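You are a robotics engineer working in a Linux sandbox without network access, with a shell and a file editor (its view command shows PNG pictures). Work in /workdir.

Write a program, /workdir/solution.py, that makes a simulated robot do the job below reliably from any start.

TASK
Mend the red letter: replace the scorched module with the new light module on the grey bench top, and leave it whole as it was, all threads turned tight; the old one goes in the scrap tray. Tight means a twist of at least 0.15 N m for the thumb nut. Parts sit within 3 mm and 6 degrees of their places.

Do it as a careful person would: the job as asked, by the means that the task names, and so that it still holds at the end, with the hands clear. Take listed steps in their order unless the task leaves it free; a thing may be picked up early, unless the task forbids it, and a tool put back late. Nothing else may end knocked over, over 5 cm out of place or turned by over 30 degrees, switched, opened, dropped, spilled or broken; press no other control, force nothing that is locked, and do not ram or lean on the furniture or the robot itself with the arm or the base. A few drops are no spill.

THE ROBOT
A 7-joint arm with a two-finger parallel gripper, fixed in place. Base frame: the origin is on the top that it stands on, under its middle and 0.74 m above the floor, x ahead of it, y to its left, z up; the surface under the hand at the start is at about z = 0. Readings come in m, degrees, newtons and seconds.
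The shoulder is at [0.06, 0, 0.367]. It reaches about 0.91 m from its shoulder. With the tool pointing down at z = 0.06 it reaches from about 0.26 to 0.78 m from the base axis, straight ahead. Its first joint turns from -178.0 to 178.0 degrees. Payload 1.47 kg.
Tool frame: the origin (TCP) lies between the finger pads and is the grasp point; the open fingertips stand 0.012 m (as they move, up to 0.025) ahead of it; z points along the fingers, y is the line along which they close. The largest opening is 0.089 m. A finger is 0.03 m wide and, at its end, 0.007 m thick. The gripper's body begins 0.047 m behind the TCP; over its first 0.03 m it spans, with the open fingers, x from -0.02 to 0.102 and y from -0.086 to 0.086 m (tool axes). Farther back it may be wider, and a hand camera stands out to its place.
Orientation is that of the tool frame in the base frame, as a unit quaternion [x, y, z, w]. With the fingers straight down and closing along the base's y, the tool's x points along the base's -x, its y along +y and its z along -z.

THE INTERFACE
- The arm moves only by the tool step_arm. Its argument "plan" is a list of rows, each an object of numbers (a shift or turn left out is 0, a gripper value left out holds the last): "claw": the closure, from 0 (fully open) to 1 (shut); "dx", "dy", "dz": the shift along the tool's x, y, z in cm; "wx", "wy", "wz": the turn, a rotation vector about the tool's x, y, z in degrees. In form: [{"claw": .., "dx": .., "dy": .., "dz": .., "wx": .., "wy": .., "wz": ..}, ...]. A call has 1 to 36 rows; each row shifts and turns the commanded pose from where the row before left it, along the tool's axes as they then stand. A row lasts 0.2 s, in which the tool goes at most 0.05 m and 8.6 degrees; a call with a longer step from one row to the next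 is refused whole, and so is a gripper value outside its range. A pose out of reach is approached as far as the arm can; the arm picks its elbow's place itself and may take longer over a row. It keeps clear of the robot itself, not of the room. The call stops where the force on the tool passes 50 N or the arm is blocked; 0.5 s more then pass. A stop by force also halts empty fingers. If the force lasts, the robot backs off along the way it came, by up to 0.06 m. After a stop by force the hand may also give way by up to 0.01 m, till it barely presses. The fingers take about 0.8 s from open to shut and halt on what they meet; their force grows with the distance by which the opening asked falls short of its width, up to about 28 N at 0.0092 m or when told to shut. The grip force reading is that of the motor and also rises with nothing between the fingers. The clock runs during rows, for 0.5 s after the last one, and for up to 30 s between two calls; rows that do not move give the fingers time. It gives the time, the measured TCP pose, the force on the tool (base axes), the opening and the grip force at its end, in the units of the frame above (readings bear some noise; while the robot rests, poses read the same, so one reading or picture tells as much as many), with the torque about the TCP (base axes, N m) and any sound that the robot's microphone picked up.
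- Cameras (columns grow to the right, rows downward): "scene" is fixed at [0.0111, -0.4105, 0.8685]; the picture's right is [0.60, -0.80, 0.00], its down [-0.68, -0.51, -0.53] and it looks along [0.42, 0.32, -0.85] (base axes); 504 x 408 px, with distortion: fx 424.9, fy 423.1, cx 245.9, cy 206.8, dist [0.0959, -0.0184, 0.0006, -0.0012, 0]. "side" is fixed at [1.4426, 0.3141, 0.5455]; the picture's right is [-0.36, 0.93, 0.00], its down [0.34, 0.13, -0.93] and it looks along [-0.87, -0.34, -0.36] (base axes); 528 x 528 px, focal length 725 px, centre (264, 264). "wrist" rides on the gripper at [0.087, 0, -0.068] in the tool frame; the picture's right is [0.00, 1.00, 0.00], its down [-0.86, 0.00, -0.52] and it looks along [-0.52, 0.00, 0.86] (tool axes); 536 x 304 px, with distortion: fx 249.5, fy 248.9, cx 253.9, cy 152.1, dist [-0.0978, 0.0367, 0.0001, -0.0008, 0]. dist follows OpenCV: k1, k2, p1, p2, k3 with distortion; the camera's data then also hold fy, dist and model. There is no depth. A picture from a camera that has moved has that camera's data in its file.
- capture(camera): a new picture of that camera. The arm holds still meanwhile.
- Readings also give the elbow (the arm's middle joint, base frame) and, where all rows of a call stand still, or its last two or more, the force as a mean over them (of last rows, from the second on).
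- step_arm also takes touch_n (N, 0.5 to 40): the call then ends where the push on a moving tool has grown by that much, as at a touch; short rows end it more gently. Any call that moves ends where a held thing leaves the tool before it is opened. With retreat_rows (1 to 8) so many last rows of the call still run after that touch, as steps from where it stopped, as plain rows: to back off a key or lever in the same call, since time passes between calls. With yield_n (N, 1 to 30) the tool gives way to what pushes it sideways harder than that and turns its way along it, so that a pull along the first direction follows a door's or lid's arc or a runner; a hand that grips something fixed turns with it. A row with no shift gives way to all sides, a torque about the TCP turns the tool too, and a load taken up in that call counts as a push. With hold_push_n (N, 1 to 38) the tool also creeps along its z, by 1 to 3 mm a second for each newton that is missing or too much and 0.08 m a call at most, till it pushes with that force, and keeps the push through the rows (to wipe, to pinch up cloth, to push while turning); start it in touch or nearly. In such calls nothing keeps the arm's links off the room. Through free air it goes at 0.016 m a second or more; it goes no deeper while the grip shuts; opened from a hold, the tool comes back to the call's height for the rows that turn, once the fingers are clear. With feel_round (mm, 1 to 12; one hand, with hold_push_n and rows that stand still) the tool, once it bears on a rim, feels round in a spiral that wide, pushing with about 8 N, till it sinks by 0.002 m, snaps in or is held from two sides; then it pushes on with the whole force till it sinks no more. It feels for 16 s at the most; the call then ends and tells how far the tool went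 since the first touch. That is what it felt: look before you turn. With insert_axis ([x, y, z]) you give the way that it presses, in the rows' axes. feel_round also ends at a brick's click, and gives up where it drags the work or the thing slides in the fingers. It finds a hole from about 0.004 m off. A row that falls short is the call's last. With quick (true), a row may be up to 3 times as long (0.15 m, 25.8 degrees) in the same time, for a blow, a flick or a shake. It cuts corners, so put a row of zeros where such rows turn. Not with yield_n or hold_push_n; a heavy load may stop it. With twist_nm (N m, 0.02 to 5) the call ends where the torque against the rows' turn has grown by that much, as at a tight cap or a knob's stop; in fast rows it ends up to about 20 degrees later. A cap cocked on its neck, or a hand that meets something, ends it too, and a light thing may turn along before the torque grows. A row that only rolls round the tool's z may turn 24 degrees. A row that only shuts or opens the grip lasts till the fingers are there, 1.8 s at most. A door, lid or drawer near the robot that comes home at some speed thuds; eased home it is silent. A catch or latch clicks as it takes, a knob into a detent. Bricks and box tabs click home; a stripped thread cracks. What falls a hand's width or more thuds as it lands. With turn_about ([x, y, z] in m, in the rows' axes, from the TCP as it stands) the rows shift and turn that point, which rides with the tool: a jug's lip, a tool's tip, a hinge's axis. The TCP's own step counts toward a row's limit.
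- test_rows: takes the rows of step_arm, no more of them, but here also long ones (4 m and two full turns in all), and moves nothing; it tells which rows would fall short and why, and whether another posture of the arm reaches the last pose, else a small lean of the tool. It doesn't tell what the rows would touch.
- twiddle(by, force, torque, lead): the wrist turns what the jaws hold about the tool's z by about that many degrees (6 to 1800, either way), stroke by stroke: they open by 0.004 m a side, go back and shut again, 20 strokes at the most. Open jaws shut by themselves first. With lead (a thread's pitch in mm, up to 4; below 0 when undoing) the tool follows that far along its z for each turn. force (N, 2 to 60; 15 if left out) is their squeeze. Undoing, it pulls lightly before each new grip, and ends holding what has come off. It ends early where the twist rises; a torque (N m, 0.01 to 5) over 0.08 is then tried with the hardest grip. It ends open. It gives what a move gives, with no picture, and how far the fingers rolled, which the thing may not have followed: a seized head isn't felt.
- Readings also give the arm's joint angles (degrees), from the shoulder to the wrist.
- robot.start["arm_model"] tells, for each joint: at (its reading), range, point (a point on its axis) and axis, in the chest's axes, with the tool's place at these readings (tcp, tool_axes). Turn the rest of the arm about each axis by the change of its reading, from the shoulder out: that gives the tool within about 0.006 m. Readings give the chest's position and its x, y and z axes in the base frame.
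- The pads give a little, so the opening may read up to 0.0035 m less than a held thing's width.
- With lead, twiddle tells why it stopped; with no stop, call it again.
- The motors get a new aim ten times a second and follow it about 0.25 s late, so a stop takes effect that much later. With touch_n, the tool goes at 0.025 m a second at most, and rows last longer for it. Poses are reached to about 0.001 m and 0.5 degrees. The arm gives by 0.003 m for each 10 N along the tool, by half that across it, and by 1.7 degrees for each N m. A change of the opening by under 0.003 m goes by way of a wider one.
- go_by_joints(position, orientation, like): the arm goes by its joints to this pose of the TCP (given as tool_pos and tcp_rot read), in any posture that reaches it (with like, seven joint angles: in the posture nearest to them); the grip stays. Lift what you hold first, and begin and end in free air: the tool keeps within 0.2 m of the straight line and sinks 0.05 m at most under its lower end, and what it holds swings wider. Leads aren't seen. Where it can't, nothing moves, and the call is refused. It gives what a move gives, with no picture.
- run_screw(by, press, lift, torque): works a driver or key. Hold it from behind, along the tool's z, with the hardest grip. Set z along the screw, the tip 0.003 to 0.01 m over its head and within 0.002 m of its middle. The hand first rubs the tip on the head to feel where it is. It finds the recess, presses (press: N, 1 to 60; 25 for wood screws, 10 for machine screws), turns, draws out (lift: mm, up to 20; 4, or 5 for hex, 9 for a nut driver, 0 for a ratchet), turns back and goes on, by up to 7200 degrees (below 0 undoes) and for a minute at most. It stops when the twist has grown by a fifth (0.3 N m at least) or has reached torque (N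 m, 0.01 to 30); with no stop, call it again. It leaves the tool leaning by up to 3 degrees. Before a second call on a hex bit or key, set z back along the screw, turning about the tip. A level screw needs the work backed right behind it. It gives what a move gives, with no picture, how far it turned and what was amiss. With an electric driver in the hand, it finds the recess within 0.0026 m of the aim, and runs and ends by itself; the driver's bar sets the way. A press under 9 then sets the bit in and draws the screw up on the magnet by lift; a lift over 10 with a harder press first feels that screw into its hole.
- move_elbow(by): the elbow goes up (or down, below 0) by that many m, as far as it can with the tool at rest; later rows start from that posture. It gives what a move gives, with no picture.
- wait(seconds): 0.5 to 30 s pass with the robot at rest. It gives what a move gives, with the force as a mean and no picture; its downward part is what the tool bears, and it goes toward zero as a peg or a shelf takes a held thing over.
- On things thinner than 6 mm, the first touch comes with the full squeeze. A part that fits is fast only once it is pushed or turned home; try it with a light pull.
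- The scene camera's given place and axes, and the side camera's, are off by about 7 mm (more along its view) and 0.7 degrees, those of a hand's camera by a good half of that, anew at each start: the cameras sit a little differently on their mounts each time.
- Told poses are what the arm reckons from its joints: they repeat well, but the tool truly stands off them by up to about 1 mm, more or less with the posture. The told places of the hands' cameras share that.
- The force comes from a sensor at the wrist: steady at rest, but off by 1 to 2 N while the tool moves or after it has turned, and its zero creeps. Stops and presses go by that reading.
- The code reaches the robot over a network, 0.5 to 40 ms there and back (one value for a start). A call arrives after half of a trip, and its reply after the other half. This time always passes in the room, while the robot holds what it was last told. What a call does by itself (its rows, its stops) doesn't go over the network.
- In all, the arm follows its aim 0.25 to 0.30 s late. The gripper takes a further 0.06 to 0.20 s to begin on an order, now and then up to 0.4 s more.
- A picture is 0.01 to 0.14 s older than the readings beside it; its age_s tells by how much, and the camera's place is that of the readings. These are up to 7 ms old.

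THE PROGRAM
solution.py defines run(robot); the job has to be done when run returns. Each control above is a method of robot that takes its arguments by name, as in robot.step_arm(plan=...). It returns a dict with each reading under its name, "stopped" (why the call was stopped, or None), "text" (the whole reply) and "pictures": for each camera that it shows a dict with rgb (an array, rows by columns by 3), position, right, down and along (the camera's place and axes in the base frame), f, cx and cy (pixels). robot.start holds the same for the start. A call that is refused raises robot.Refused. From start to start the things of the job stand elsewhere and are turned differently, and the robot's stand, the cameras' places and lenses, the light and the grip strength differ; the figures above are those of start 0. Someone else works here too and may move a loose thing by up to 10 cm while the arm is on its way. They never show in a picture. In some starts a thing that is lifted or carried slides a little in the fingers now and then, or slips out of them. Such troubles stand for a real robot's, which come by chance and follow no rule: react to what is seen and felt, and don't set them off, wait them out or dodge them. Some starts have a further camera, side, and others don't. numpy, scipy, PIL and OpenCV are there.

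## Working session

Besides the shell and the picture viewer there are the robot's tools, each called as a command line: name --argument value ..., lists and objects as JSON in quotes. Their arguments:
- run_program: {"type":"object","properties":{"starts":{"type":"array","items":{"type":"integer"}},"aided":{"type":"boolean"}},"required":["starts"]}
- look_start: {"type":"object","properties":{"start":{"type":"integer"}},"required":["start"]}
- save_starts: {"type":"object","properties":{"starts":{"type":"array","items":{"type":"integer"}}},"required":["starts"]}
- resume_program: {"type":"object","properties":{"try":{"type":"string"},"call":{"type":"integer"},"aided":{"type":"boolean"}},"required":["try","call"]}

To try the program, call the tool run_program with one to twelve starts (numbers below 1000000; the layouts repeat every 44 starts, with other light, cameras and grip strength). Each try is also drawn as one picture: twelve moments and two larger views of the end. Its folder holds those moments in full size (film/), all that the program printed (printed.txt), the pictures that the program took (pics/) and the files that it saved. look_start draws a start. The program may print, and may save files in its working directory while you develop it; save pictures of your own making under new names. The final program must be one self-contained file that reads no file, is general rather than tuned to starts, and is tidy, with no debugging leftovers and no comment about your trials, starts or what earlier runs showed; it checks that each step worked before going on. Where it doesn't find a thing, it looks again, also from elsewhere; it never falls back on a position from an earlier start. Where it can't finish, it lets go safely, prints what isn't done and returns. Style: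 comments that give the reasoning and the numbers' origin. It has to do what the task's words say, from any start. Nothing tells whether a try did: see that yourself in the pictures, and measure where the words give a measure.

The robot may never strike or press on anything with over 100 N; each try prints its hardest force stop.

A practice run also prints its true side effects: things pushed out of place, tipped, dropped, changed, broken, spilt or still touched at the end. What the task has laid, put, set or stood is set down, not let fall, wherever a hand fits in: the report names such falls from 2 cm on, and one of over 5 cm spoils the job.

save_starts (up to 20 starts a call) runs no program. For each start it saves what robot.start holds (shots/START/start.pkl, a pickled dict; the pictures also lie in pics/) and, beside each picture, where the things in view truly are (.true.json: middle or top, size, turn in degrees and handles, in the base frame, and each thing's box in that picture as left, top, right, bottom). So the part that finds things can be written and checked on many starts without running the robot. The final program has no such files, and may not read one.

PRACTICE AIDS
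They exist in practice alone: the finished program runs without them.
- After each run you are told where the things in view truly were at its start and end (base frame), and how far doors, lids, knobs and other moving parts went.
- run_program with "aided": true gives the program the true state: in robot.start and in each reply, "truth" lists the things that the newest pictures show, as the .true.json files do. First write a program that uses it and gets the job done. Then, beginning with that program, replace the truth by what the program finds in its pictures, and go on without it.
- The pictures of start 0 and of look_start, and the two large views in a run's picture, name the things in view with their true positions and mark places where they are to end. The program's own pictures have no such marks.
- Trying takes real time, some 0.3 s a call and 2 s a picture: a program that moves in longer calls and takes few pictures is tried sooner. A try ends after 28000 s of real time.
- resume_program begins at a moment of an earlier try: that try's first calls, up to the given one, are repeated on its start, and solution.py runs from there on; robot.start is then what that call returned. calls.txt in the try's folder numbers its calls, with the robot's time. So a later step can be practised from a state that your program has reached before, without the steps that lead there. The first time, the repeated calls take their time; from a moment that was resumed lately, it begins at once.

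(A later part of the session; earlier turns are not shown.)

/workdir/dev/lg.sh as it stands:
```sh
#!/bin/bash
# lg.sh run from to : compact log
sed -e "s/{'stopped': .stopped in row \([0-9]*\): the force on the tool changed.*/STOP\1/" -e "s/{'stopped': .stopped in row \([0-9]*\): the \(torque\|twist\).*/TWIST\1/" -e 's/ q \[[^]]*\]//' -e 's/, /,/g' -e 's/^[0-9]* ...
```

```bash
cd /workdir && cat src/i_job.py
```

```text
# ---------------------------------------------------------------- the job

# The nut is bored out over its first 3 mm, so it rides on the stud's end at this height.
# From there it takes 6 turns of 1 mm pitch to reach the shell.
NUT_LEAD_IN, PITCH = 0.003, 0.001
NUT_FREE = STUD_TOP - NUT_LEAD_IN
THREAD = 360 * (NUT_FREE - SHELL_TOP) / PITCH
# Twists: one that a free nut doesn't take; the 0.15 N m asked, with the 0.03 by which a reading may be off;
# and the one aimed for, at which a weak grip slips.
STIFF, TIGHT, AMPLE = 0.1, 0.18, 0.24
# Free places on the plaque, clear of the fingers that grip shell and plate.
NUT_RESTS = ((0.065, 0.085), (0.065, 0.025), (0.025, 0.060), (0.025, 0.100))
# The plate is parked across the crook of the shell, where the fingertips have room to pass it.
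# Its centre of mass then lies 0.02 within its supports.
ACROSS_SHELL = flat(-0.0114, -0.0466, SHELL_HEIGHT, -165)
# The task allows 3 mm and 6 degrees; a little is kept back for the error of measuring.
SEAT_SHIFT, SEAT_TURN = 0.0026, 5
ATTEMPTS = 6


def roll_rows(angle, per_row=ROW_ROLL):
    count = max(1, int(np.ceil(abs(angle) / per_row)))
    return [{"wz": float(angle / count)} for _ in range(count)]


class Job:
    def __init__(self, robot):
        self.scene = Scene()
        self.arm = Arm(robot, self.scene.room)
        self.eyes = Eyes(self.arm, self.scene)
        self.hand = Hand(self.arm, self.eyes, self.scene)
        self.letter, self.cradle = self.scene.letter, None
        self.sweeps = (180, 120, 60, 30)

    def steps(self):
        scene = self.scene
        return [("find the letter", self.eyes.survey),
                ("take off the first thumb nut", partial(self.take_off_nut, scene.nuts[0])),
                ("take off the second thumb nut", partial(self.take_off_nut, scene.nuts[1])),
                ("take off the shell", self.take_off_shell),
                ("take off the reflector plate", self.take_off_plate),
                ("put the scorched module in the scrap tray", self.scrap_old_module),
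                ("fit the new module", self.fit_new_module),
                ("put back the reflector plate", self.put_back_plate),
                ("put back the shell", self.put_back_shell),
                ("screw the first thumb nut tight", partial(self.put_back_nut, scene.nuts[0], STUDS[0])),
                ("screw the second thumb nut tight", partial(self.put_back_nut, scene.nuts[1], STUDS[1])),
                ("check the finished letter", self.check_letter)]

    # ------------------------------------------------------------ moving a thing, whatever befalls it

    def transfer(self, thing, base, put):
        """Pick the thing up and call put, until that tells that it lies on the base as it should."""
        for _ in range(ATTEMPTS):
            try:
                if self.fetch(thing) and put():
                    return
                if self.hand.thing is thing:
                    # Either it or the base isn't where it is thought to be: begin afresh with an empty hand.
                    self.put_aside(thing)
                    self.eyes.find_again(base)
            except Lost:
                self.hand.let_go()
                self.eyes.find_loose(thing)
            except OutOfReach:
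                if not self.on_stud(thing):
                    raise
                # The arm has less room than foreseen: leave the nut on its stud, and go on with shorter strokes.
                self.sweeps = self.sweeps[1:] or self.sweeps
                self.hand.let_go()
                thing.hand_to(self.letter)
        raise Trouble(f"the {thing.part.name} couldn't be brought to its place")

    def fetch(self, thing):
        """Get the thing into the hand, upright and in its proper grip; tells whether that worked."""
        for _ in range(ATTEMPTS):
            if self.on_stud(thing):
                if self.unscrew(thing):
                    return True
                continue
            try:
                if tilt_of(thing.pose) < (2 if thing.part.small else 30):
                    if self.hand.pick(thing, GRIPS[thing.part], TOO_TIGHT / 2 if thing.part.small else TOO_TIGHT):
                        return True
                    continue
            except OutOfReach:
                pass
            if not thing.part.small:
                raise Trouble(f"the {thing.part.name} lies where it can't be gripped")
            scrap = thing.part is SCORCHED_MODULE
            if self.hand.pick(thing, leaning_grips(thing, not scrap)):
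                if scrap:
                    return True
                self.put_aside(thing)
        return False

    def put_aside(self, thing):
        """Set the held thing on the bare bench, with room for the fingers beside it; tells whether it is upright."""
        for margin in (0.07, 0.03) if thing.part.small else (0.04, 0.022):
            if self.hand.set_down(None, self.places_aside(thing, margin)):
                return thing.upright
        raise Trouble(f"there is no free place for the {thing.part.name}")

    def places_aside(self, thing, margin):
        outline, yaws = thing.part.shape.points, range(-180, 180, 30)
        if thing.part is RED_SHELL:
            outline = np.vstack([outline, apply(ACROSS_SHELL, PLATE.points)])
        if not thing.part.small:
            return self.scene.free_places(thing, outline, yaws, margin)
        # A small thing is set down as upright as the hand can lean; it topples the rest of the way.
        held = min((down(0, 0, 0, 0) @ turn(y=lean) @ thing.seat for lean in LEANS), key=tilt_of)
        return [Place(spot.seat @ turn(z=yaw) @ self.resting(thing, held), spot.cost)
                for spot in self.scene.free_places(thing, outline, [0], margin)[:6] for yaw in yaws]

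    @staticmethod
    def resting(thing, pose):
        """The same attitude, with the thing's middle over the origin and its lowest corner on the ground."""
        return shift(*-apply(pose, thing.part.middle)[:2], -apply(pose, thing.part.corners)[:, 2].min()) @ pose

    def seat(self, thing, seats, above, mouth):
        """Put the held thing into one of its seats on the letter; tells whether it then sits right."""
        place = self.hand.bring(self.letter, [Place(seat) for seat in seats], above)
        if place is None or not self.hand.insert(place.seat, mouth, 0.002):
            return False
        self.hand.release(self.letter, self.letter.pose @ place.seat)
        step, rotation = change(thing.seat, place.seat)
        return norm(step) < SEAT_SHIFT and norm(rotation) < SEAT_TURN

    # ------------------------------------------------------------ the thumb nuts

    def on_stud(self, thing):
        seat = inv(self.letter.pose) @ thing.pose
        return (thing.part is THUMB_NUT and tilt_of(seat) < 45 and SHELL_TOP - 0.003 < seat[2, 3] < STUD_TOP + 0.002
                and min(apart(seat, shift(*stud)) for stud in STUDS) < 0.004)

    def new_grip(self, angle, lower=0.0):
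        """Let go of the nut, roll back by that angle and grip it again, that much lower."""
        lowering = [{"dz": float(100 * lower)}] if lower > 0.001 else []
        self.arm.roll([opening(NUT_WIDTH + 0.008), *lowering, *roll_rows(angle), opening(0)])
        if self.arm.gap < NUT_WIDTH - 0.005:
            raise Lost("the thumb nut fell off its stud")

    def unscrew(self, nut):
        """Turn a nut off its stud and hold it just above; tells whether it could be gripped.

        The first stroke is a half one: gripped anew across it, the nut is centred both ways.
        """
        nut.pose = flat(*nut.pose[:3, 3], yaw_of(nut.pose))
        grip = self.hand.grasp(nut, [upright_grip(0, 0, NUT_TIPS, roll, NUT_WIDTH, cost, -sweep)
                                     for roll, sweep, cost in strokes(self.sweeps)])
        if grip is None:
            return False
        angle, to_go = grip.sweep / 2, 360 * (NUT_FREE - nut.pose[2, 3]) / PITCH
        while to_go > -1.2 * THREAD:
            # The hand rises after the nut, never before it, so that it presses the loose plaque down.
            rise = PITCH * np.clip(to_go, 0, -angle) / 360
            self.arm.roll([*roll_rows(angle), {"dz": float(-100 * rise)}])
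            nut.pose, to_go = raised(nut.pose, rise), to_go + angle
            if to_go < -120:
                # The letter weighs more than this pull.
                low = self.arm.pose
                if not self.arm.feel(raised(low, 0.006), 3, 0.001):
                    nut.pose = self.arm.pose @ inv(grip.pose)
                    self.hand.take_over(nut)
                    return True
                self.arm.move(low)
            self.new_grip(-angle)
            angle = grip.sweep
        raise Trouble("the thumb nut doesn't come off")

    def screw_down(self, sweep):
        """Turn the held nut down its stud; tells whether it went all the way and is tight."""
        angle, turned = sweep / 2, 0
        slid = self.hand.thing.seat[2, 3] - GRIPS[THUMB_NUT][0].pose[2, 3]
        while turned < 2 * THREAD:
            sink, first = PITCH * np.clip(THREAD - turned, 0, angle) / 360, yaw_of(self.arm.pose)
            # A stop comes late, so the last turn is made slowly.
            rows = [{"dz": float(100 * sink)}, *roll_rows(angle, ROW_ROLL if turned < THREAD - 400 else 10)]
            stiff = self.arm.roll(rows, twist_nm=STIFF)
            if stiff:
                angle = wrap(first - yaw_of(self.arm.pose) - 90) + 90
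            self.new_grip(-angle, slid)
            angle, turned, slid = sweep, turned + angle, 0
            if stiff:
                # Stiff well before its thread ends, it is cocked and must not be forced.
                home = turned > THREAD - 540
                twist, rolled = self.wring(AMPLE if home else STIFF, min(sweep, 45))
                if twist > (TIGHT if home else STIFF):
                    return home
                self.new_grip(-rolled)
                turned += rolled
        return False

    def wring(self, enough, angle):
        """Roll on until the nut takes that twist, by that angle at most. Gives the highest twist, and the roll.

        After a long roll the reading may be off by 0.1, and after a stop the wrist springs back.
        So this goes by small steps, and reads at rest.
        """
        twist, rolled = 0, 0
        while twist <= enough and rolled < angle:
            self.arm.roll(roll_rows(3))
            twist, rolled = max(twist, self.arm.twist), rolled + 3
        return twist, rolled

    def take_off_nut(self, nut):
        def put():
            rests = [flat(x, y, PLAQUE_TOP, yaw) for x, y in NUT_RESTS for yaw in range(0, 360, 45)]
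            free = [Place(rest) for rest in rests if all(
                apart(self.letter.pose @ rest, other.pose) > 0.05 for other in self.scene.nuts if other is not nut)]
            return self.hand.set_down(self.letter, free) and nut.upright

        self.eyes.sight_letter()
        self.transfer(nut, self.letter, put)

    def put_back_nut(self, nut, stud):
        def put():
            place = self.hand.bring(self.letter, [Place(flat(*stud, NUT_FREE, roll), cost, sweep)
                                                  for roll, sweep, cost in strokes(self.sweeps)], 0.025)
            if place is None or not self.hand.insert(place.seat, NUT_LEAD_IN, NUT_LEAD_IN / 2):
                return False
            tight = self.screw_down(place.sweep)
            seat = shift(*stud, SHELL_TOP if tight else NUT_FREE)
            self.hand.release(self.letter, self.letter.pose @ seat)
            return tight and norm(change(nut.seat, seat)[0]) < SEAT_SHIFT

        self.eyes.sight_letter()
        self.transfer(nut, self.letter, put)

    # ------------------------------------------------------------ shell, plate and modules

    def take_off_shell(self):
        self.eyes.take_overview()
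        self.eyes.sight_letter()
        self.eyes.map_bench()
        self.transfer(self.scene.shell, None, partial(self.put_aside, self.scene.shell))

    def take_off_plate(self):
        plate, shell = self.scene.plate, self.scene.shell
        self.eyes.sight_letter()
        self.transfer(plate, shell, lambda: self.hand.set_down(shell, [Place(ACROSS_SHELL)]) and plate.upright)

    def find_scorched(self):
        view = self.eyes.sight_letter()
        top = lifted(np.vstack([oblong(0.03, 0.014), oblong(0.012, 0.014)]), MODULE_HEIGHT)
        shades = [np.median(view.colours(view.project(apply(module.pose, top)))) for module in self.scene.modules]
        if min(shades) > 0.6 * np.median(shades):
            raise Trouble("no module looks scorched")
        old = self.scene.modules[np.argmin(shades)]
        old.part, self.cradle = SCORCHED_MODULE, old.seat
        return old

    def scrap_old_module(self):
        def in_tray():
            x, y, z = apply(inv(tray.pose) @ old.pose, old.part.middle)
            return abs(x) < TRAY_LENGTH / 2 - TRAY_FLOOR and abs(y) < TRAY_WIDTH / 2 - TRAY_FLOOR and z < TRAY_HEIGHT

        def put():
            places = [Place(flat(0, 0, TRAY_FLOOR, yaw) @ self.resting(old, old.pose)) for yaw in range(0, 360, 30)]
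            return self.hand.set_down(tray, places) and in_tray()

        tray = self.scene.tray
        self.eyes.find_on_bench(tray)
        old = self.find_scorched()
        try:
            self.transfer(old, tray, put)
        except OutOfReach:
            # Where it has slipped into a corner of the tray, the fingers have no room, and no need.
            if not (self.hand.empty and in_tray()):
                raise

    def fit_new_module(self):
        module, seats = self.scene.new_module, [self.cradle, self.cradle @ turn(z=180)]
        self.eyes.find_on_bench(module)
        self.transfer(module, self.letter, partial(self.seat, module, seats, 0.025, CRADLE_TOP - BOARD_TOP))

    def put_back_plate(self):
        plate, mouth = self.scene.plate, STUD_TOP - PLATE_SEAT
        self.eyes.sight_letter()
        self.transfer(plate, self.letter, partial(self.seat, plate, [shift(z=PLATE_SEAT)], mouth + SAG, mouth))

    def put_back_shell(self):
        # The studs meet the holes in its top when it is 0.014 over the plaque.
        shell, above = self.scene.shell, STUD_TOP - PLAQUE_TOP + SAG
        self.eyes.sight_letter()
        self.transfer(shell, self.letter, partial(self.seat, shell, [shift(z=PLAQUE_TOP)], above, 0.014))

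    def check_letter(self):
        view, shell = self.eyes.sight_letter(), self.scene.shell
        if not self.eyes.confirm(view, shell) or apart(shell.pose, self.letter.pose) > 0.003:
            raise Trouble("the shell isn't seen in its place")
        for stud in STUDS:
            # Where a lamp is mirrored in its top, only the rim keeps its colour.
            rim = apply(self.letter.pose, lifted(circle(*stud, NUT_FACE_RADIUS), SHELL_TOP + NUT_HEIGHT))
            if view.shows(rim).all() and yellowness(view.colours(view.project(rim))).max() < 0.3:
                raise Trouble("a thumb nut isn't seen on its stud")

    def give_up(self):
        """Leave nothing in the hand: what it holds goes on the bench, or else on what is under it."""
        with suppress(Trouble, self.arm.robot.Refused):
            if not self.hand.empty and not self.on_stud(self.hand.thing):
                self.put_aside(self.hand.thing)
        self.hand.let_go()


def run(robot):
    job = Job(robot)
    steps = job.steps()
    for done, (_, step) in enumerate(steps):
        try:
            step()
        except (Trouble, robot.Refused) as trouble:
            print(f"Stopped, because {trouble}. Not done: {'; '.join(name for name, _ in steps[done:])}.")
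            try:
                job.give_up()
            except (Trouble, robot.Refused) as further:
                print(f"The hand couldn't be drawn back, because {further}.")
            return
    print("The letter is mended.")
```

View /workdir/runs/031_start382/film.png

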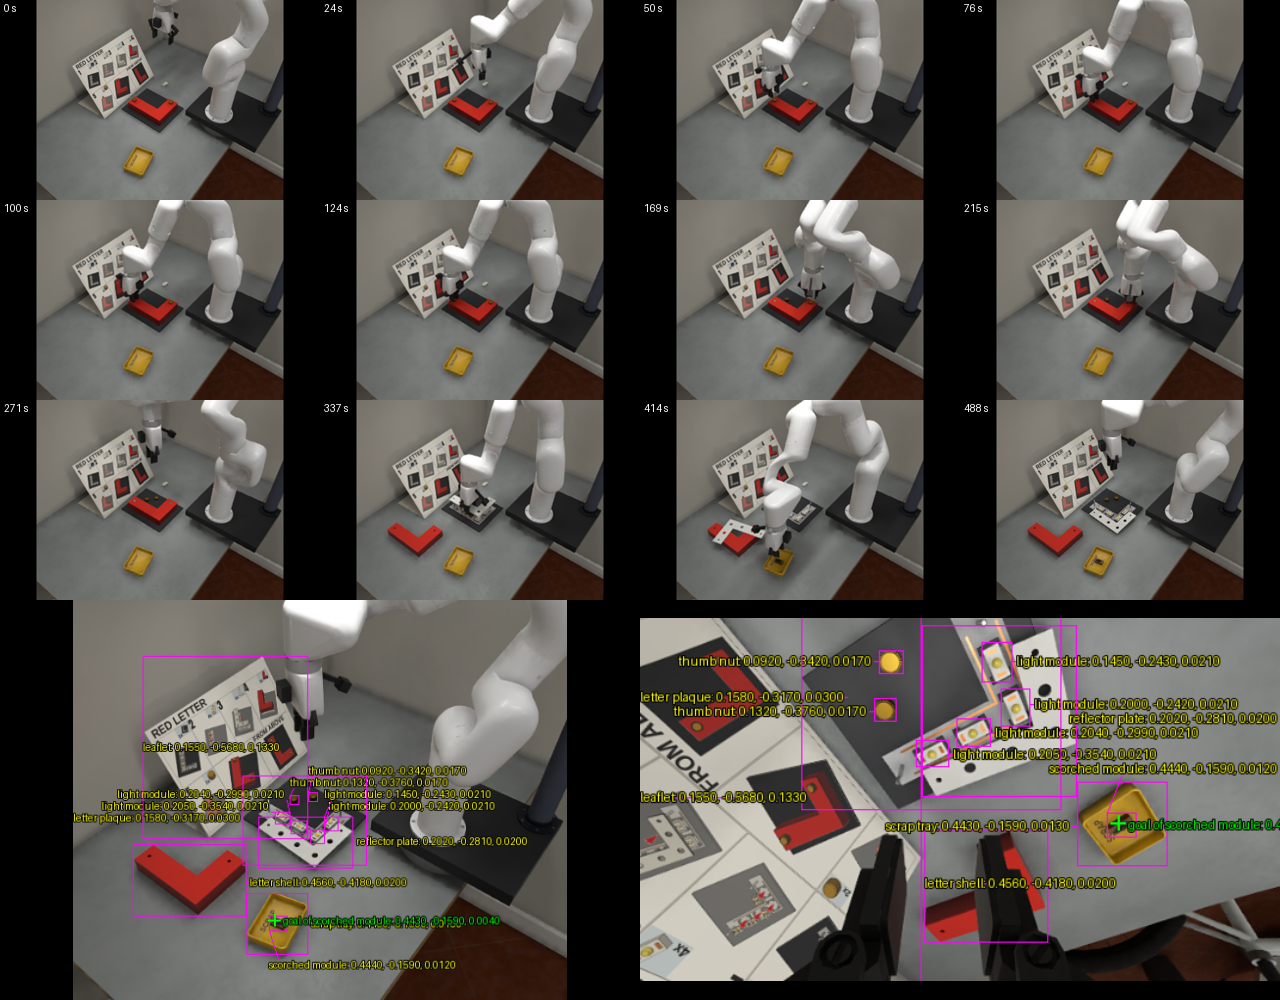

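```bash
cd /workdir && dev/lg.sh 031_start382 250 290 200; cat runs/031_start382/printed.txt | tail -5; ls runs/031_start382/pics | tail -8
```

```text
#250 step n=5 t443 (203.8 -298.1 82.0 y-89.4 t0.3) F [0.31,-0.11,0.36] T [0.04,0.03,0.0] g31.9/0 
   confirm letter (156.1 -316.7 -0.0 y-179.5 t0.0) -> (155.9 -316.5 -0.0 y-179.5 t0.0) share 0.97 
   confirm light module (203.7 -298.1 13.0 y90.5 t0.0) -> (203.3 -298.9 13.0 y90.8 t0.0) share 1.00 
>> put_back_plate
>> sight_letter
#252 step n=4 t444 (203.6 -298.6 105.8 y-89.4 t0.3) F [0.25,0.02,0.17] T [-0.01,0.06,0.0] g31.9/0 
   plan_rows n24 cost 0.04 worst 0.00 opt 0 0.2s
#253 step n=6 t446 (155.9 -316.8 170.1 y-89.4 t0.1) F [-0.11,0.16,0.23] T [-0.01,0.02,0.0] g31.9/0 
   search reflector plate 0.51(155.9 -316.5 9.0 y-178.2 t0.0) 0.39(125.9 -101.5 9.0 y171.9 t0.0) 0.28(-14.1 -231.5 9.0 y-174.9 t0.0) 0.1s
   fit ['PLATE'] (155.9 -316.5 9.0 y-178.2 t0.0) -> (155.9 -316.9 9.0 y-177.4 t0.0) 0.36
   fit ['PLAQUE'] (155.9 -316.5 0.0 y-179.5 t0.0) -> (156.0 -316.9 0.0 y-179.5 t0.0) 0.96
   fit ['PLAQUE'] (155.9 -316.9 0.0 y-177.4 t0.0) -> (156.1 -316.9 0.0 y-179.5 t0.0) 0.94
>> transfer reflector plate(467.4 -371.9 40.0 y15.3 t0.0) letter(156.0 -316.9 0.0 y-179.5 t0.0)
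>> fetch reflector plate(467.4 -371.9 40.0 y15.3 t0.0)
>> pick reflector plate(467.4 -371.9 40.0 y15.3 t0.0)
>> grasp reflector plate(467.4 -371.9 40.0 y15.3 t0.0)
#255 step n=1 t448 (156.0 -316.7 170.1 y-89.4 t0.1) F [0.13,0.06,-0.07] T [0.0,0.01,0.0] g58.1/0 
   plan_rows n8 cost 0.32 worst 0.19 opt 0 0.1s
#256 step n=11 t450 (427.9 -406.8 96.0 y-74.9 t0.2) F [0.08,-0.05,0.04] T [-0.02,0.03,0.01] g58.1/0 
#257 test_rows {'n': 2} {}
   confirm reflector plate (467.4 -371.9 40.0 y15.3 t0.0) -> (467.3 -372.1 40.0 y15.4 t0.0) share 0.97 
#259 step n=3 t452 (428.1 -406.8 90.6 y-74.4 t0.2) F [0.19,-0.08,0.04] T [0.02,0.0,0.0] g58.1/0 
#260 step n=3 t453 (427.2 -407.1 90.1 y-74.7 t0.2) F [0.06,0.03,0.22] T [-0.05,0.02,0.01] g58.1/0 
#261 step touch_n=4 n=9 t455 (428.1 -406.8 54.9 y-74.7 t0.2) F [-0.4,-0.2,-0.2] T [0.04,-0.06,0.01] g58.1/0 
>> shut_on
#262 step n=1 t457 (428.1 -407.1 55.2 y-74.6 t0.2) F [0.03,-0.05,-0.11] T [-0.05,-0.02,0.0] g43.7/22 
#263 step n=1 t458 (428.1 -407.2 55.2 y-74.6 t0.2) F [0.04,0.02,-0.08] T [-0.04,-0.01,0.0] g43.7/27 
   confirm reflector plate (467.3 -372.1 40.0 y15.4 t0.0) -> (467.4 -371.0 40.0 y15.3 t0.0) share 0.64 
#265 step n=11 t461 (427.4 -407.1 94.6 y-74.6 t0.3) F [0.02,0.07,-0.73] T [0.0,0.02,0.0] g43.7/28 
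>> seat reflector plate(466.7 -370.9 79.3 y15.3 t0.1)
>> bring letter(156.0 -316.9 0.0 y-179.5 t0.0)
#266 step n=5 t463 (427.0 -406.8 135.8 y-74.6 t0.3) F [-0.09,0.03,-0.7] T [0.04,0.01,0.0] g43.7/28 
   plan_rows n1 cost 0.74 worst 0.43 opt 0 0.1s
#267 step n=25 t468 (204.6 -291.5 112.1 y90.6 t0.5) F [0.0,-0.1,-0.5] T [0.02,0.0,0.0] g0.0/12 {'stopped': 'stopped in row 24: the held thing left the tool; the commanded pose is now the measured one'
>> let_go
#268 step n=1 t469 (204.8 -291.4 112.0 y90.6 t0.5) F [0.02,-0.17,-0.17] T [0.05,0.01,-0.01] g14.1/0 
#269 step n=3 t471 (204.7 -291.3 125.4 y90.6 t0.5) F [-0.26,-0.01,-0.15] T [0.0,-0.05,-0.02] g14.1/0 
>> find_loose reflector plate(156.5 -316.4 96.6 y-179.5 t0.3)
>> poses_of_large reflector plate(156.5 -316.4 96.6 y-179.5 t0.3)
>> look_round
   plan_rows n12 cost 0.06 worst 0.00 opt 0 0.1s
#270 step n=8 t473 (157.5 -317.0 300.1 y61.8 t0.3) F [-0.05,-0.04,-0.04] T [0.03,0.04,-0.01] g14.1/0 
   plan_rows n12 cost 0.13 worst 0.00 opt 0 0.0s
#272 step n=15 t476 (156.7 -316.3 300.4 y-27.8 t0.2) F [0.27,-0.07,-0.24] T [0.05,0.05,0.01] g14.1/0 
   plan_rows n12 cost 0.13 worst 0.00 opt 0 0.0s
#274 step n=15 t480 (156.7 -316.4 300.1 y-118.0 t0.2) F [-0.05,-0.19,-0.35] T [0.03,-0.04,0.0] g14.1/0 
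   plan_rows n12 cost 0.13 worst 0.00 opt 0 0.1s
#276 step n=15 t484 (156.9 -316.4 300.0 y151.6 t0.2) F [-0.3,-0.4,-0.11] T [0.09,-0.11,-0.05] g14.1/0 
   search reflector plate 0.55(206.5 -556.4 0.0 y168.6 t0.0) 0.45(1.5 -506.4 0.0 y152.1 t0.0) 0.1s
   search reflector plate 0.52(201.5 -536.4 25.0 y168.6 t0.0) 0.45(6.5 -496.4 25.0 y152.1 t0.0) 0.1s
   search reflector plate 0.42(166.5 -486.4 50.0 y-102.2 t0.0) 0.40(21.5 -471.4 50.0 y152.1 t0.0) 0.1s
   search reflector plate 0.55(201.5 -271.4 0.0 y175.2 t0.0) 0.40(-143.5 -211.4 0.0 y-115.4 t0.0) 0.3s
   search reflector plate 0.56(196.5 -281.4 25.0 y175.2 t0.0) 0.45(-138.5 -216.4 25.0 y-115.4 t0.0) 0.1s
   search reflector plate 0.50(196.5 -291.4 50.0 y175.2 t0.0) 0.47(-128.5 -221.4 50.0 y-118.7 t0.0) 0.1s
   search reflector plate 0.66(206.5 -271.4 0.0 y175.2 t0.0) 0.42(211.5 -121.4 0.0 y-3.0 t0.0) 0.1s
   search reflector plate 0.70(196.5 -281.4 25.0 y175.2 t0.0) 0.50(211.5 -136.4 25.0 y-6.3 t0.0) 0.1s
   search reflector plate 0.58(186.5 -296.4 50.0 y175.2 t0.0) 0.46(206.5 -146.4 50.0 y-6.3 t0.0) 0.2s
   search reflector plate 0.66(206.5 -276.4 0.0 y175.2 t0.0) 0.54(231.5 -561.4 0.0 y-178.2 t0.0) 0.1s
   search reflector plate 0.70(196.5 -281.4 25.0 y175.2 t0.0) 0.50(221.5 -546.4 25.0 y-178.2 t0.0) 0.1s
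   search reflector plate 0.59(186.5 -286.4 50.0 y178.5 t0.0) 0.49(166.5 -496.4 50.0 y-92.3 t0.0) 0.1s
   fit ['PLATE'] (196.5 -281.4 25.0 y175.2 t0.0) -> (200.4 -281.4 19.7 y176.2 t5.1) 0.91
   fit ['PLATE'] (196.5 -281.4 25.0 y175.2 t0.0) -> (200.7 -282.0 18.9 y176.5 t5.3) 0.87
   fit ['PLATE'] (206.5 -271.4 0.0 y175.2 t0.0) -> (200.8 -281.9 18.6 y176.5 t5.3) 0.87
   fit ['PLATE'] (206.5 -276.4 0.0 y175.2 t0.0) -> (200.6 -281.2 19.3 y176.2 t4.9) 0.91
   fit ['PLATE'] (186.5 -286.4 50.0 y178.5 t0.0) -> (200.2 -281.5 20.4 y176.3 t5.4) 0.89
   fit ['PLATE'] (186.5 -296.4 50.0 y175.2 t0.0) -> (200.6 -282.1 19.3 y176.5 t5.4) 0.86
   fit ['PLATE'] (196.5 -281.4 25.0 y175.2 t0.0) -> (200.7 -282.0 19.1 y175.9 t4.9) 0.85
   fit ['PLATE'] (201.5 -271.4 0.0 y175.2 t0.0) -> (201.1 -281.6 17.2 y176.3 t5.8) 0.89
   fit ['PLATE'] (211.5 -136.4 25.0 y-6.3 t0.0) -> (211.0 -134.2 23.0 y-3.9 t5.1) 0.43
   fit ['PLATE'] (196.5 -291.4 50.0 y175.2 t0.0) -> (200.5 -282.4 20.9 y175.7 t4.2) 0.85
   fit ['PLATE'] (166.5 -496.4 50.0 y-92.3 t0.0) -> (164.5 -488.2 63.3 y-90.5 t6.9) 0.49
   fit ['PLATE'] (206.5 -146.4 50.0 y-6.3 t0.0) -> (209.3 -136.9 29.1 y-3.1 t7.8) 0.44
   fit ['PLATE'] (200.4 -281.4 19.7 y176.2 t5.1) -> (200.9 -281.4 18.5 y176.2 t4.9) 0.90
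   fit ['PLATE'] (200.7 -282.0 18.9 y176.5 t5.3) -> (200.9 -281.4 18.5 y176.2 t4.9) 0.90
   fit ['PLATE'] (200.8 -281.9 18.6 y176.5 t5.3) -> (200.9 -281.4 18.5 y176.2 t4.9) 0.90
   fit ['PLATE'] (200.6 -281.2 19.3 y176.2 t4.9) -> (200.9 -281.4 18.5 y176.2 t4.9) 0.90
   fit ['PLATE'] (200.2 -281.5 20.4 y176.3 t5.4) -> (200.9 -281.4 18.5 y176.2 t4.9) 0.90
   fit ['PLATE'] (200.6 -282.1 19.3 y176.5 t5.4) -> (200.9 -281.4 18.5 y176.2 t4.9) 0.90
   fit ['PLATE'] (200.7 -282.0 19.1 y175.9 t4.9) -> (200.9 -281.4 18.5 y176.2 t4.9) 0.90
   fit ['PLATE'] (201.1 -281.6 17.2 y176.3 t5.8) -> (200.9 -281.4 18.5 y176.2 t4.9) 0.90
   fit ['PLATE'] (211.0 -134.2 23.0 y-3.9 t5.1) -> (211.1 -133.7 23.5 y-3.8 t5.7) 0.44
   fit ['PLATE'] (200.5 -282.4 20.9 y175.7 t4.2) -> (200.9 -281.4 18.5 y176.2 t4.9) 0.90
   fit ['PLATE'] (164.5 -488.2 63.3 y-90.5 t6.9) -> (164.7 -489.7 67.5 y-89.9 t23.1) 0.26
   fit ['PLATE'] (209.3 -136.9 29.1 y-3.1 t7.8) -> (210.3 -134.1 24.2 y-3.2 t6.2) 0.42
   FOUND reflector plate (200.9 -281.4 18.5 y176.2 t4.9) tilt 5 mid [ 201.08 -281.42   20.48]
>> fetch reflector plate(200.9 -281.4 18.5 y176.2 t4.9)
>> pick reflector plate(200.9 -281.4 18.5 y176.2 t4.9)
>> grasp reflector plate(200.9 -281.4 18.5 y176.2 t4.9)
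PRINT Stopped,because the reflector plate lies where it can't be gripped. Not done: put back the reflector plate; put back the shell; screw the first thumb nut tight; screw the second thumb nut tight;
>> give_up
>> let_go
#278 step n=1 t487 (156.9 -316.5 300.0 y151.6 t0.2) F [-0.3,-0.61,0.0] T [0.1,-0.12,-0.05] g28.1/0 
#279 step n=3 t488 (156.9 -316.4 300.0 y151.6 t0.2) F [-0.29,-0.62,0.02] T [0.11,-0.09,-0.04] g28.1/0 
END
Stopped, because the reflector plate lies where it can't be gripped. Not done: put back the reflector plate; put back the shell; screw the first thumb nut tight; screw the second thumb nut tight; check the finished letter.
313_wrist.json
313_wrist.png
315_wrist.json
315_wrist.png
317_wrist.json
317_wrist.png
319_wrist.json
319_wrist.png
```

```bash
cd /workdir && cat src/a_head.py src/b_parts.py
```

```text
"""Mend the red letter.

The leaflet gives the stack, from the bottom: plaque with two studs, four light
modules in cradles, reflector plate, red shell, two thumb nuts. The program
takes it down to the modules, swaps the scorched one and builds it up again.

Lengths are in m, angles in degrees. A pose is a 4 x 4 matrix in the base frame.
"""
from collections import namedtuple
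from contextlib import suppress
from functools import partial

import cv2
import numpy as np
from scipy import ndimage, optimize
from scipy.spatial.transform import Rotation


class Trouble(Exception):
    """A step that can't be finished."""


class Lost(Trouble):
    """The thing that was held has left the fingers."""


class OutOfReach(Trouble):
    """The arm can't make the move that was asked."""


# ---------------------------------------------------------------- poses

def shift(x=0.0, y=0.0, z=0.0):
    pose = np.eye(4)
    pose[:3, 3] = x, y, z
    return pose


def turn(x=0.0, y=0.0, z=0.0):
    """The turn by a rotation vector."""
    pose = np.eye(4)
    pose[:3, :3] = cv2.Rodrigues(np.radians([x, y, z]))[0]
    return pose


def flat(x, y, z, yaw):
    """The pose of a thing that lies level."""
    return shift(x, y, z) @ turn(z=yaw)


def down(x, y, z, yaw):
    """The tool with its fingers down and its camera (tool x) towards yaw."""
    return flat(x, y, z, yaw) @ np.diag([1.0, -1.0, -1.0, 1.0])


def raised(pose, by):
    return shift(z=by) @ pose


def at_height(pose, z):
    return raised(pose, z - pose[2, 3])


def inv(pose):
    return np.linalg.inv(pose)


def apply(pose, points):
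    return np.asarray(points, float) @ pose[:3, :3].T + pose[:3, 3]


def yaw_of(pose):
    return np.degrees(np.arctan2(pose[1, 0], pose[0, 0]))


def tilt_of(pose):
    return np.degrees(np.arccos(np.clip(pose[2, 2], -1, 1)))


def wrap(angle):
    return (angle + 180) % 360 - 180


def change(a, b):
    """The shift and the rotation vector, in base axes, that lead from a to b."""
    return b[:3, 3] - a[:3, 3], Rotation.from_matrix(b[:3, :3] @ a[:3, :3].T).as_rotvec(degrees=True)


def changed(pose, step, rotation=(0, 0, 0)):
    """The pose shifted, and turned about its own origin, in base axes."""
    new = turn(*rotation) @ pose
    new[:3, 3] = pose[:3, 3] + step
    return new


def norm(vectors):
    return np.linalg.norm(vectors, axis=-1)


def apart(a, b):
    """The level distance between two poses."""
    return norm(a[:2, 3] - b[:2, 3])


# ---------------------------------------------------------------- the parts
# Sizes are measured on the parts. The letter's frame has its origin on the bench
# under the middle of the shell, x along the foot of the L and y up its stem.
# Each loose part has its origin in the middle of its underside.

# The middle lines of the L's two strokes meet here, and end as far on the other side of the origin.
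BEND = (-0.048, -0.074)
PLAQUE_TOP = 0.010
PLAQUE_X, PLAQUE_Y = (-0.1038, 0.1004), (-0.125, 0.125)
BOARD_WIDTH, BOARD_TOP = 0.048, 0.013
# The edges of the board's two copper tracks, from the middle of the L's strokes.
TRACK_EDGES = (-0.0185, -0.0155, 0.0155, 0.0185)
STUDS = ((-0.048, 0.0824), (0.054, -0.074))
STUD_RADIUS, STUD_TOP = 0.003, 0.059
# Cradles: x, y and the direction of the long side.
CRADLES = ((-0.048, 0.038, 90), (-0.048, -0.018, 90), (-0.044, -0.074, 0), (0.011, -0.074, 0))
CRADLE_TOP = 0.017
MODULE_LENGTH, MODULE_WIDTH, MODULE_HEIGHT = 0.036, 0.018, 0.011
PLATE_SEAT, PLATE_WIDTH, PLATE_HEIGHT = 0.024, 0.044, 0.004
LENS_RADIUS, LENS_HOLE_RADIUS = 0.0055, 0.0075
SHELL_WIDTH, SHELL_HEIGHT = 0.056, 0.040
SHELL_TOP = PLAQUE_TOP + SHELL_HEIGHT
NUT_WIDTH, NUT_HEIGHT, NUT_FACE_RADIUS = 0.023, 0.014, 0.0095
TRAY_LENGTH, TRAY_WIDTH, TRAY_HEIGHT, TRAY_FLOOR = 0.120, 0.090, 0.025, 0.004


def ell(width):
    """The outline of the L with strokes of this width."""
    (x, y), h = BEND, width / 2
    return np.array([(x - h, y - h), (h - x, y - h), (h - x, y + h),
                     (x + h, y + h), (x + h, h - y), (x - h, h - y)])


def rectangle(xs, ys):
    return np.array([(xs[0], ys[0]), (xs[1], ys[0]), (xs[1], ys[1]), (xs[0], ys[1])])


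def oblong(length, width):
    return rectangle((-length / 2, length / 2), (-width / 2, width / 2))


def circle(x, y, radius, count=24):
    angles = np.linspace(0, 2 * np.pi, count, endpoint=False)
    return np.column_stack([x + radius * np.cos(angles), y + radius * np.sin(angles)])


def lifted(outline, z):
    return np.column_stack([outline, np.full(len(outline), z)])


class Shape:
    """A part as points on its edges, with the boxes that hide what is behind them."""

    def __init__(self, spacing):
        self.spacing = spacing
        self.points, self.tangents = np.zeros((0, 3)), np.zeros((0, 3))
        self.boxes, self.posts = [], []

    def add(self, points, tangents):
        self.points = np.vstack([self.points, points])
        self.tangents = np.vstack([self.tangents, np.broadcast_to(tangents, points.shape)])
        return self

    def line(self, a, b):
        length = norm(b - a)
        count = max(1, int(length / self.spacing))
        return self.add(a + np.outer((np.arange(count) + 1) / (count + 1), b - a), (b - a) / length)

    def loop(self, outline, z):
        corners = lifted(outline, z)
        for a, b in zip(corners, np.roll(corners, -1, axis=0)):
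            self.line(a, b)
        return self

    def ring(self, x, y, z, radius, count=16):
        spokes = circle(0, 0, 1, count)
        return self.add(lifted(spokes * radius + (x, y), z), lifted(spokes[:, ::-1] * (-1, 1), 0))

    def post(self, x, y, radius, low, high, count=6):
        """An upright cylinder, whose two edges depend on where it is seen from."""
        self.posts.append((np.array([x, y]), radius, np.linspace(low, high, count)))
        return self

    def solid(self, outline, low, high):
        """A rectangle as one box, or the L as its foot and its stem."""
        for far in (2, 4) if len(outline) == 6 else (2,):
            self.boxes.append((np.append(outline[0], low), np.append(outline[far], high)))
        return self

    def block(self, outline, low, high):
        return self.loop(outline, low).loop(outline, high).solid(outline, low, high)

    def edges(self, eye):
        points, tangents = [self.points], [self.tangents]
        for middle, radius, heights in self.posts:
            away = eye[:2] - middle
            half = np.arccos(min(1.0, radius / norm(away)))
            for angle in np.arctan2(away[1], away[0]) + np.array([-half, half]):
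                foot = middle + radius * np.array([np.cos(angle), np.sin(angle)])
                points.append([(*foot, z) for z in heights])
                tangents.append([(0, 0, 1)] * len(heights))
        return np.vstack(points), np.vstack(tangents)

    def distance(self, pose, points):
        """How far points are from the boxes; below 0 inside one."""
        points = apply(inv(pose), points)
        beyond = [np.maximum(low - points, points - high) for low, high in self.boxes]
        return np.min([norm(np.maximum(b, 0)) + np.minimum(b.max(-1), 0) for b in beyond], axis=0)

    def hides(self, pose, eye, points, grow):
        """Which points can't be seen from the eye, with the boxes grown by that much."""
        back = inv(pose)
        eye, points = apply(back, eye), apply(back, points)
        rays = points - eye + 1e-12
        hidden = np.zeros(points.shape[:-1], bool)
        for low, high in self.boxes:
            a, b = (low - grow - eye) / rays, (high + grow - eye) / rays
            enter, leave = np.minimum(a, b).max(-1), np.maximum(a, b).min(-1)
            hidden |= (enter < leave) & (enter < 1) & (leave > 0)
        return hidden


def plaque_shape():
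    """The plaque with its circuit board and studs."""
    shape = Shape(0.006).block(rectangle(PLAQUE_X, PLAQUE_Y), 0, PLAQUE_TOP)
    shape.loop(ell(BOARD_WIDTH), BOARD_TOP).solid(ell(BOARD_WIDTH), PLAQUE_TOP, BOARD_TOP)
    for x, y in np.add.outer(TRACK_EDGES, BEND):
        bend, *ends = lifted([(x, y), (x, -BEND[1]), (-BEND[0], y)], BOARD_TOP)
        shape.line(bend, ends[0]).line(bend, ends[1])
    for x, y in STUDS:
        shape.post(x, y, STUD_RADIUS, PLATE_SEAT + 0.008, STUD_TOP - 0.003)
        # The box lies just within the stud, so that it doesn't hide the stud's own edges.
        shape.solid(oblong(1.4 * STUD_RADIUS, 1.4 * STUD_RADIUS) + (x, y), BOARD_TOP, STUD_TOP)
    return shape


def plate_shape():
    shape = Shape(0.004).loop(ell(PLATE_WIDTH), PLATE_HEIGHT).solid(ell(PLATE_WIDTH), 0, PLATE_HEIGHT)
    for x, y, _ in CRADLES:
        shape.ring(x, y, PLATE_HEIGHT, LENS_HOLE_RADIUS, 12)
    return shape


def tray_shape():
    outline, x, y = oblong(TRAY_LENGTH, TRAY_WIDTH), TRAY_LENGTH / 2, TRAY_WIDTH / 2
    shape = Shape(0.008).loop(outline, TRAY_HEIGHT).solid(outline, 0, TRAY_FLOOR)
    for side in (-1, 1):
        shape.solid(oblong(TRAY_FLOOR, TRAY_WIDTH) + (side * (x - TRAY_FLOOR / 2), 0), 0, TRAY_HEIGHT)
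        shape.solid(oblong(TRAY_LENGTH, TRAY_FLOOR) + (0, side * (y - TRAY_FLOOR / 2)), 0, TRAY_HEIGHT)
    return shape


def module_shape(pads):
    """The upper face, with the copper pads at these places along it."""
    shape = Shape(0.002).loop(MODULE_OUTLINE, MODULE_HEIGHT).solid(MODULE_OUTLINE, 0, MODULE_HEIGHT)
    for x in pads:
        shape.loop(oblong(0.004, 0.010) + (x, 0), MODULE_HEIGHT)
    return shape


def module_box():
    """All twelve edges, for a module that may lie any way up."""
    shape = Shape(0.002).block(MODULE_OUTLINE, 0, MODULE_HEIGHT)
    for foot, top in zip(lifted(MODULE_OUTLINE, 0), lifted(MODULE_OUTLINE, MODULE_HEIGHT)):
        shape.line(foot, top)
    return shape


MODULE_OUTLINE = oblong(MODULE_LENGTH, MODULE_WIDTH)
PLAQUE, PLATE, TRAY = plaque_shape(), plate_shape(), tray_shape()
SHELL = Shape(0.004).block(ell(SHELL_WIDTH), 0, SHELL_HEIGHT)
# Of the small parts only the upper face stands out in the hand's shadow.
MODULE, SOOTY_MODULE, MODULE_BOX = module_shape((-0.013, 0.013)), module_shape(()), module_box()
NUT = Shape(1).ring(0, 0, NUT_HEIGHT, NUT_FACE_RADIUS, 32).solid(oblong(NUT_WIDTH, NUT_WIDTH), 0, NUT_HEIGHT)


def tip_reach(gap):
    """How far the fingertips stand ahead of the TCP.

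    They ride on links 0.055 long, which gives the stated 0.012 when open and 0.025 at most.
    """
    return np.sqrt(0.055 ** 2 - (gap / 2 - 0.009) ** 2) - 0.030


def finger_shape(gap):
    """The fingers and their knuckles in the tool's frame, as they block the wrist camera."""
    shape, tip = Shape(1), tip_reach(gap)
    for thick, short in ((0.009, 0), (0.014, 0.018), (0.035, 0.038)):
        for side in (-1, 1):
            across = sorted((side * gap / 2, side * (gap / 2 + thick)))
            shape.solid(rectangle((-0.015, 0.015), across), -0.06, tip - short)
    return shape
```

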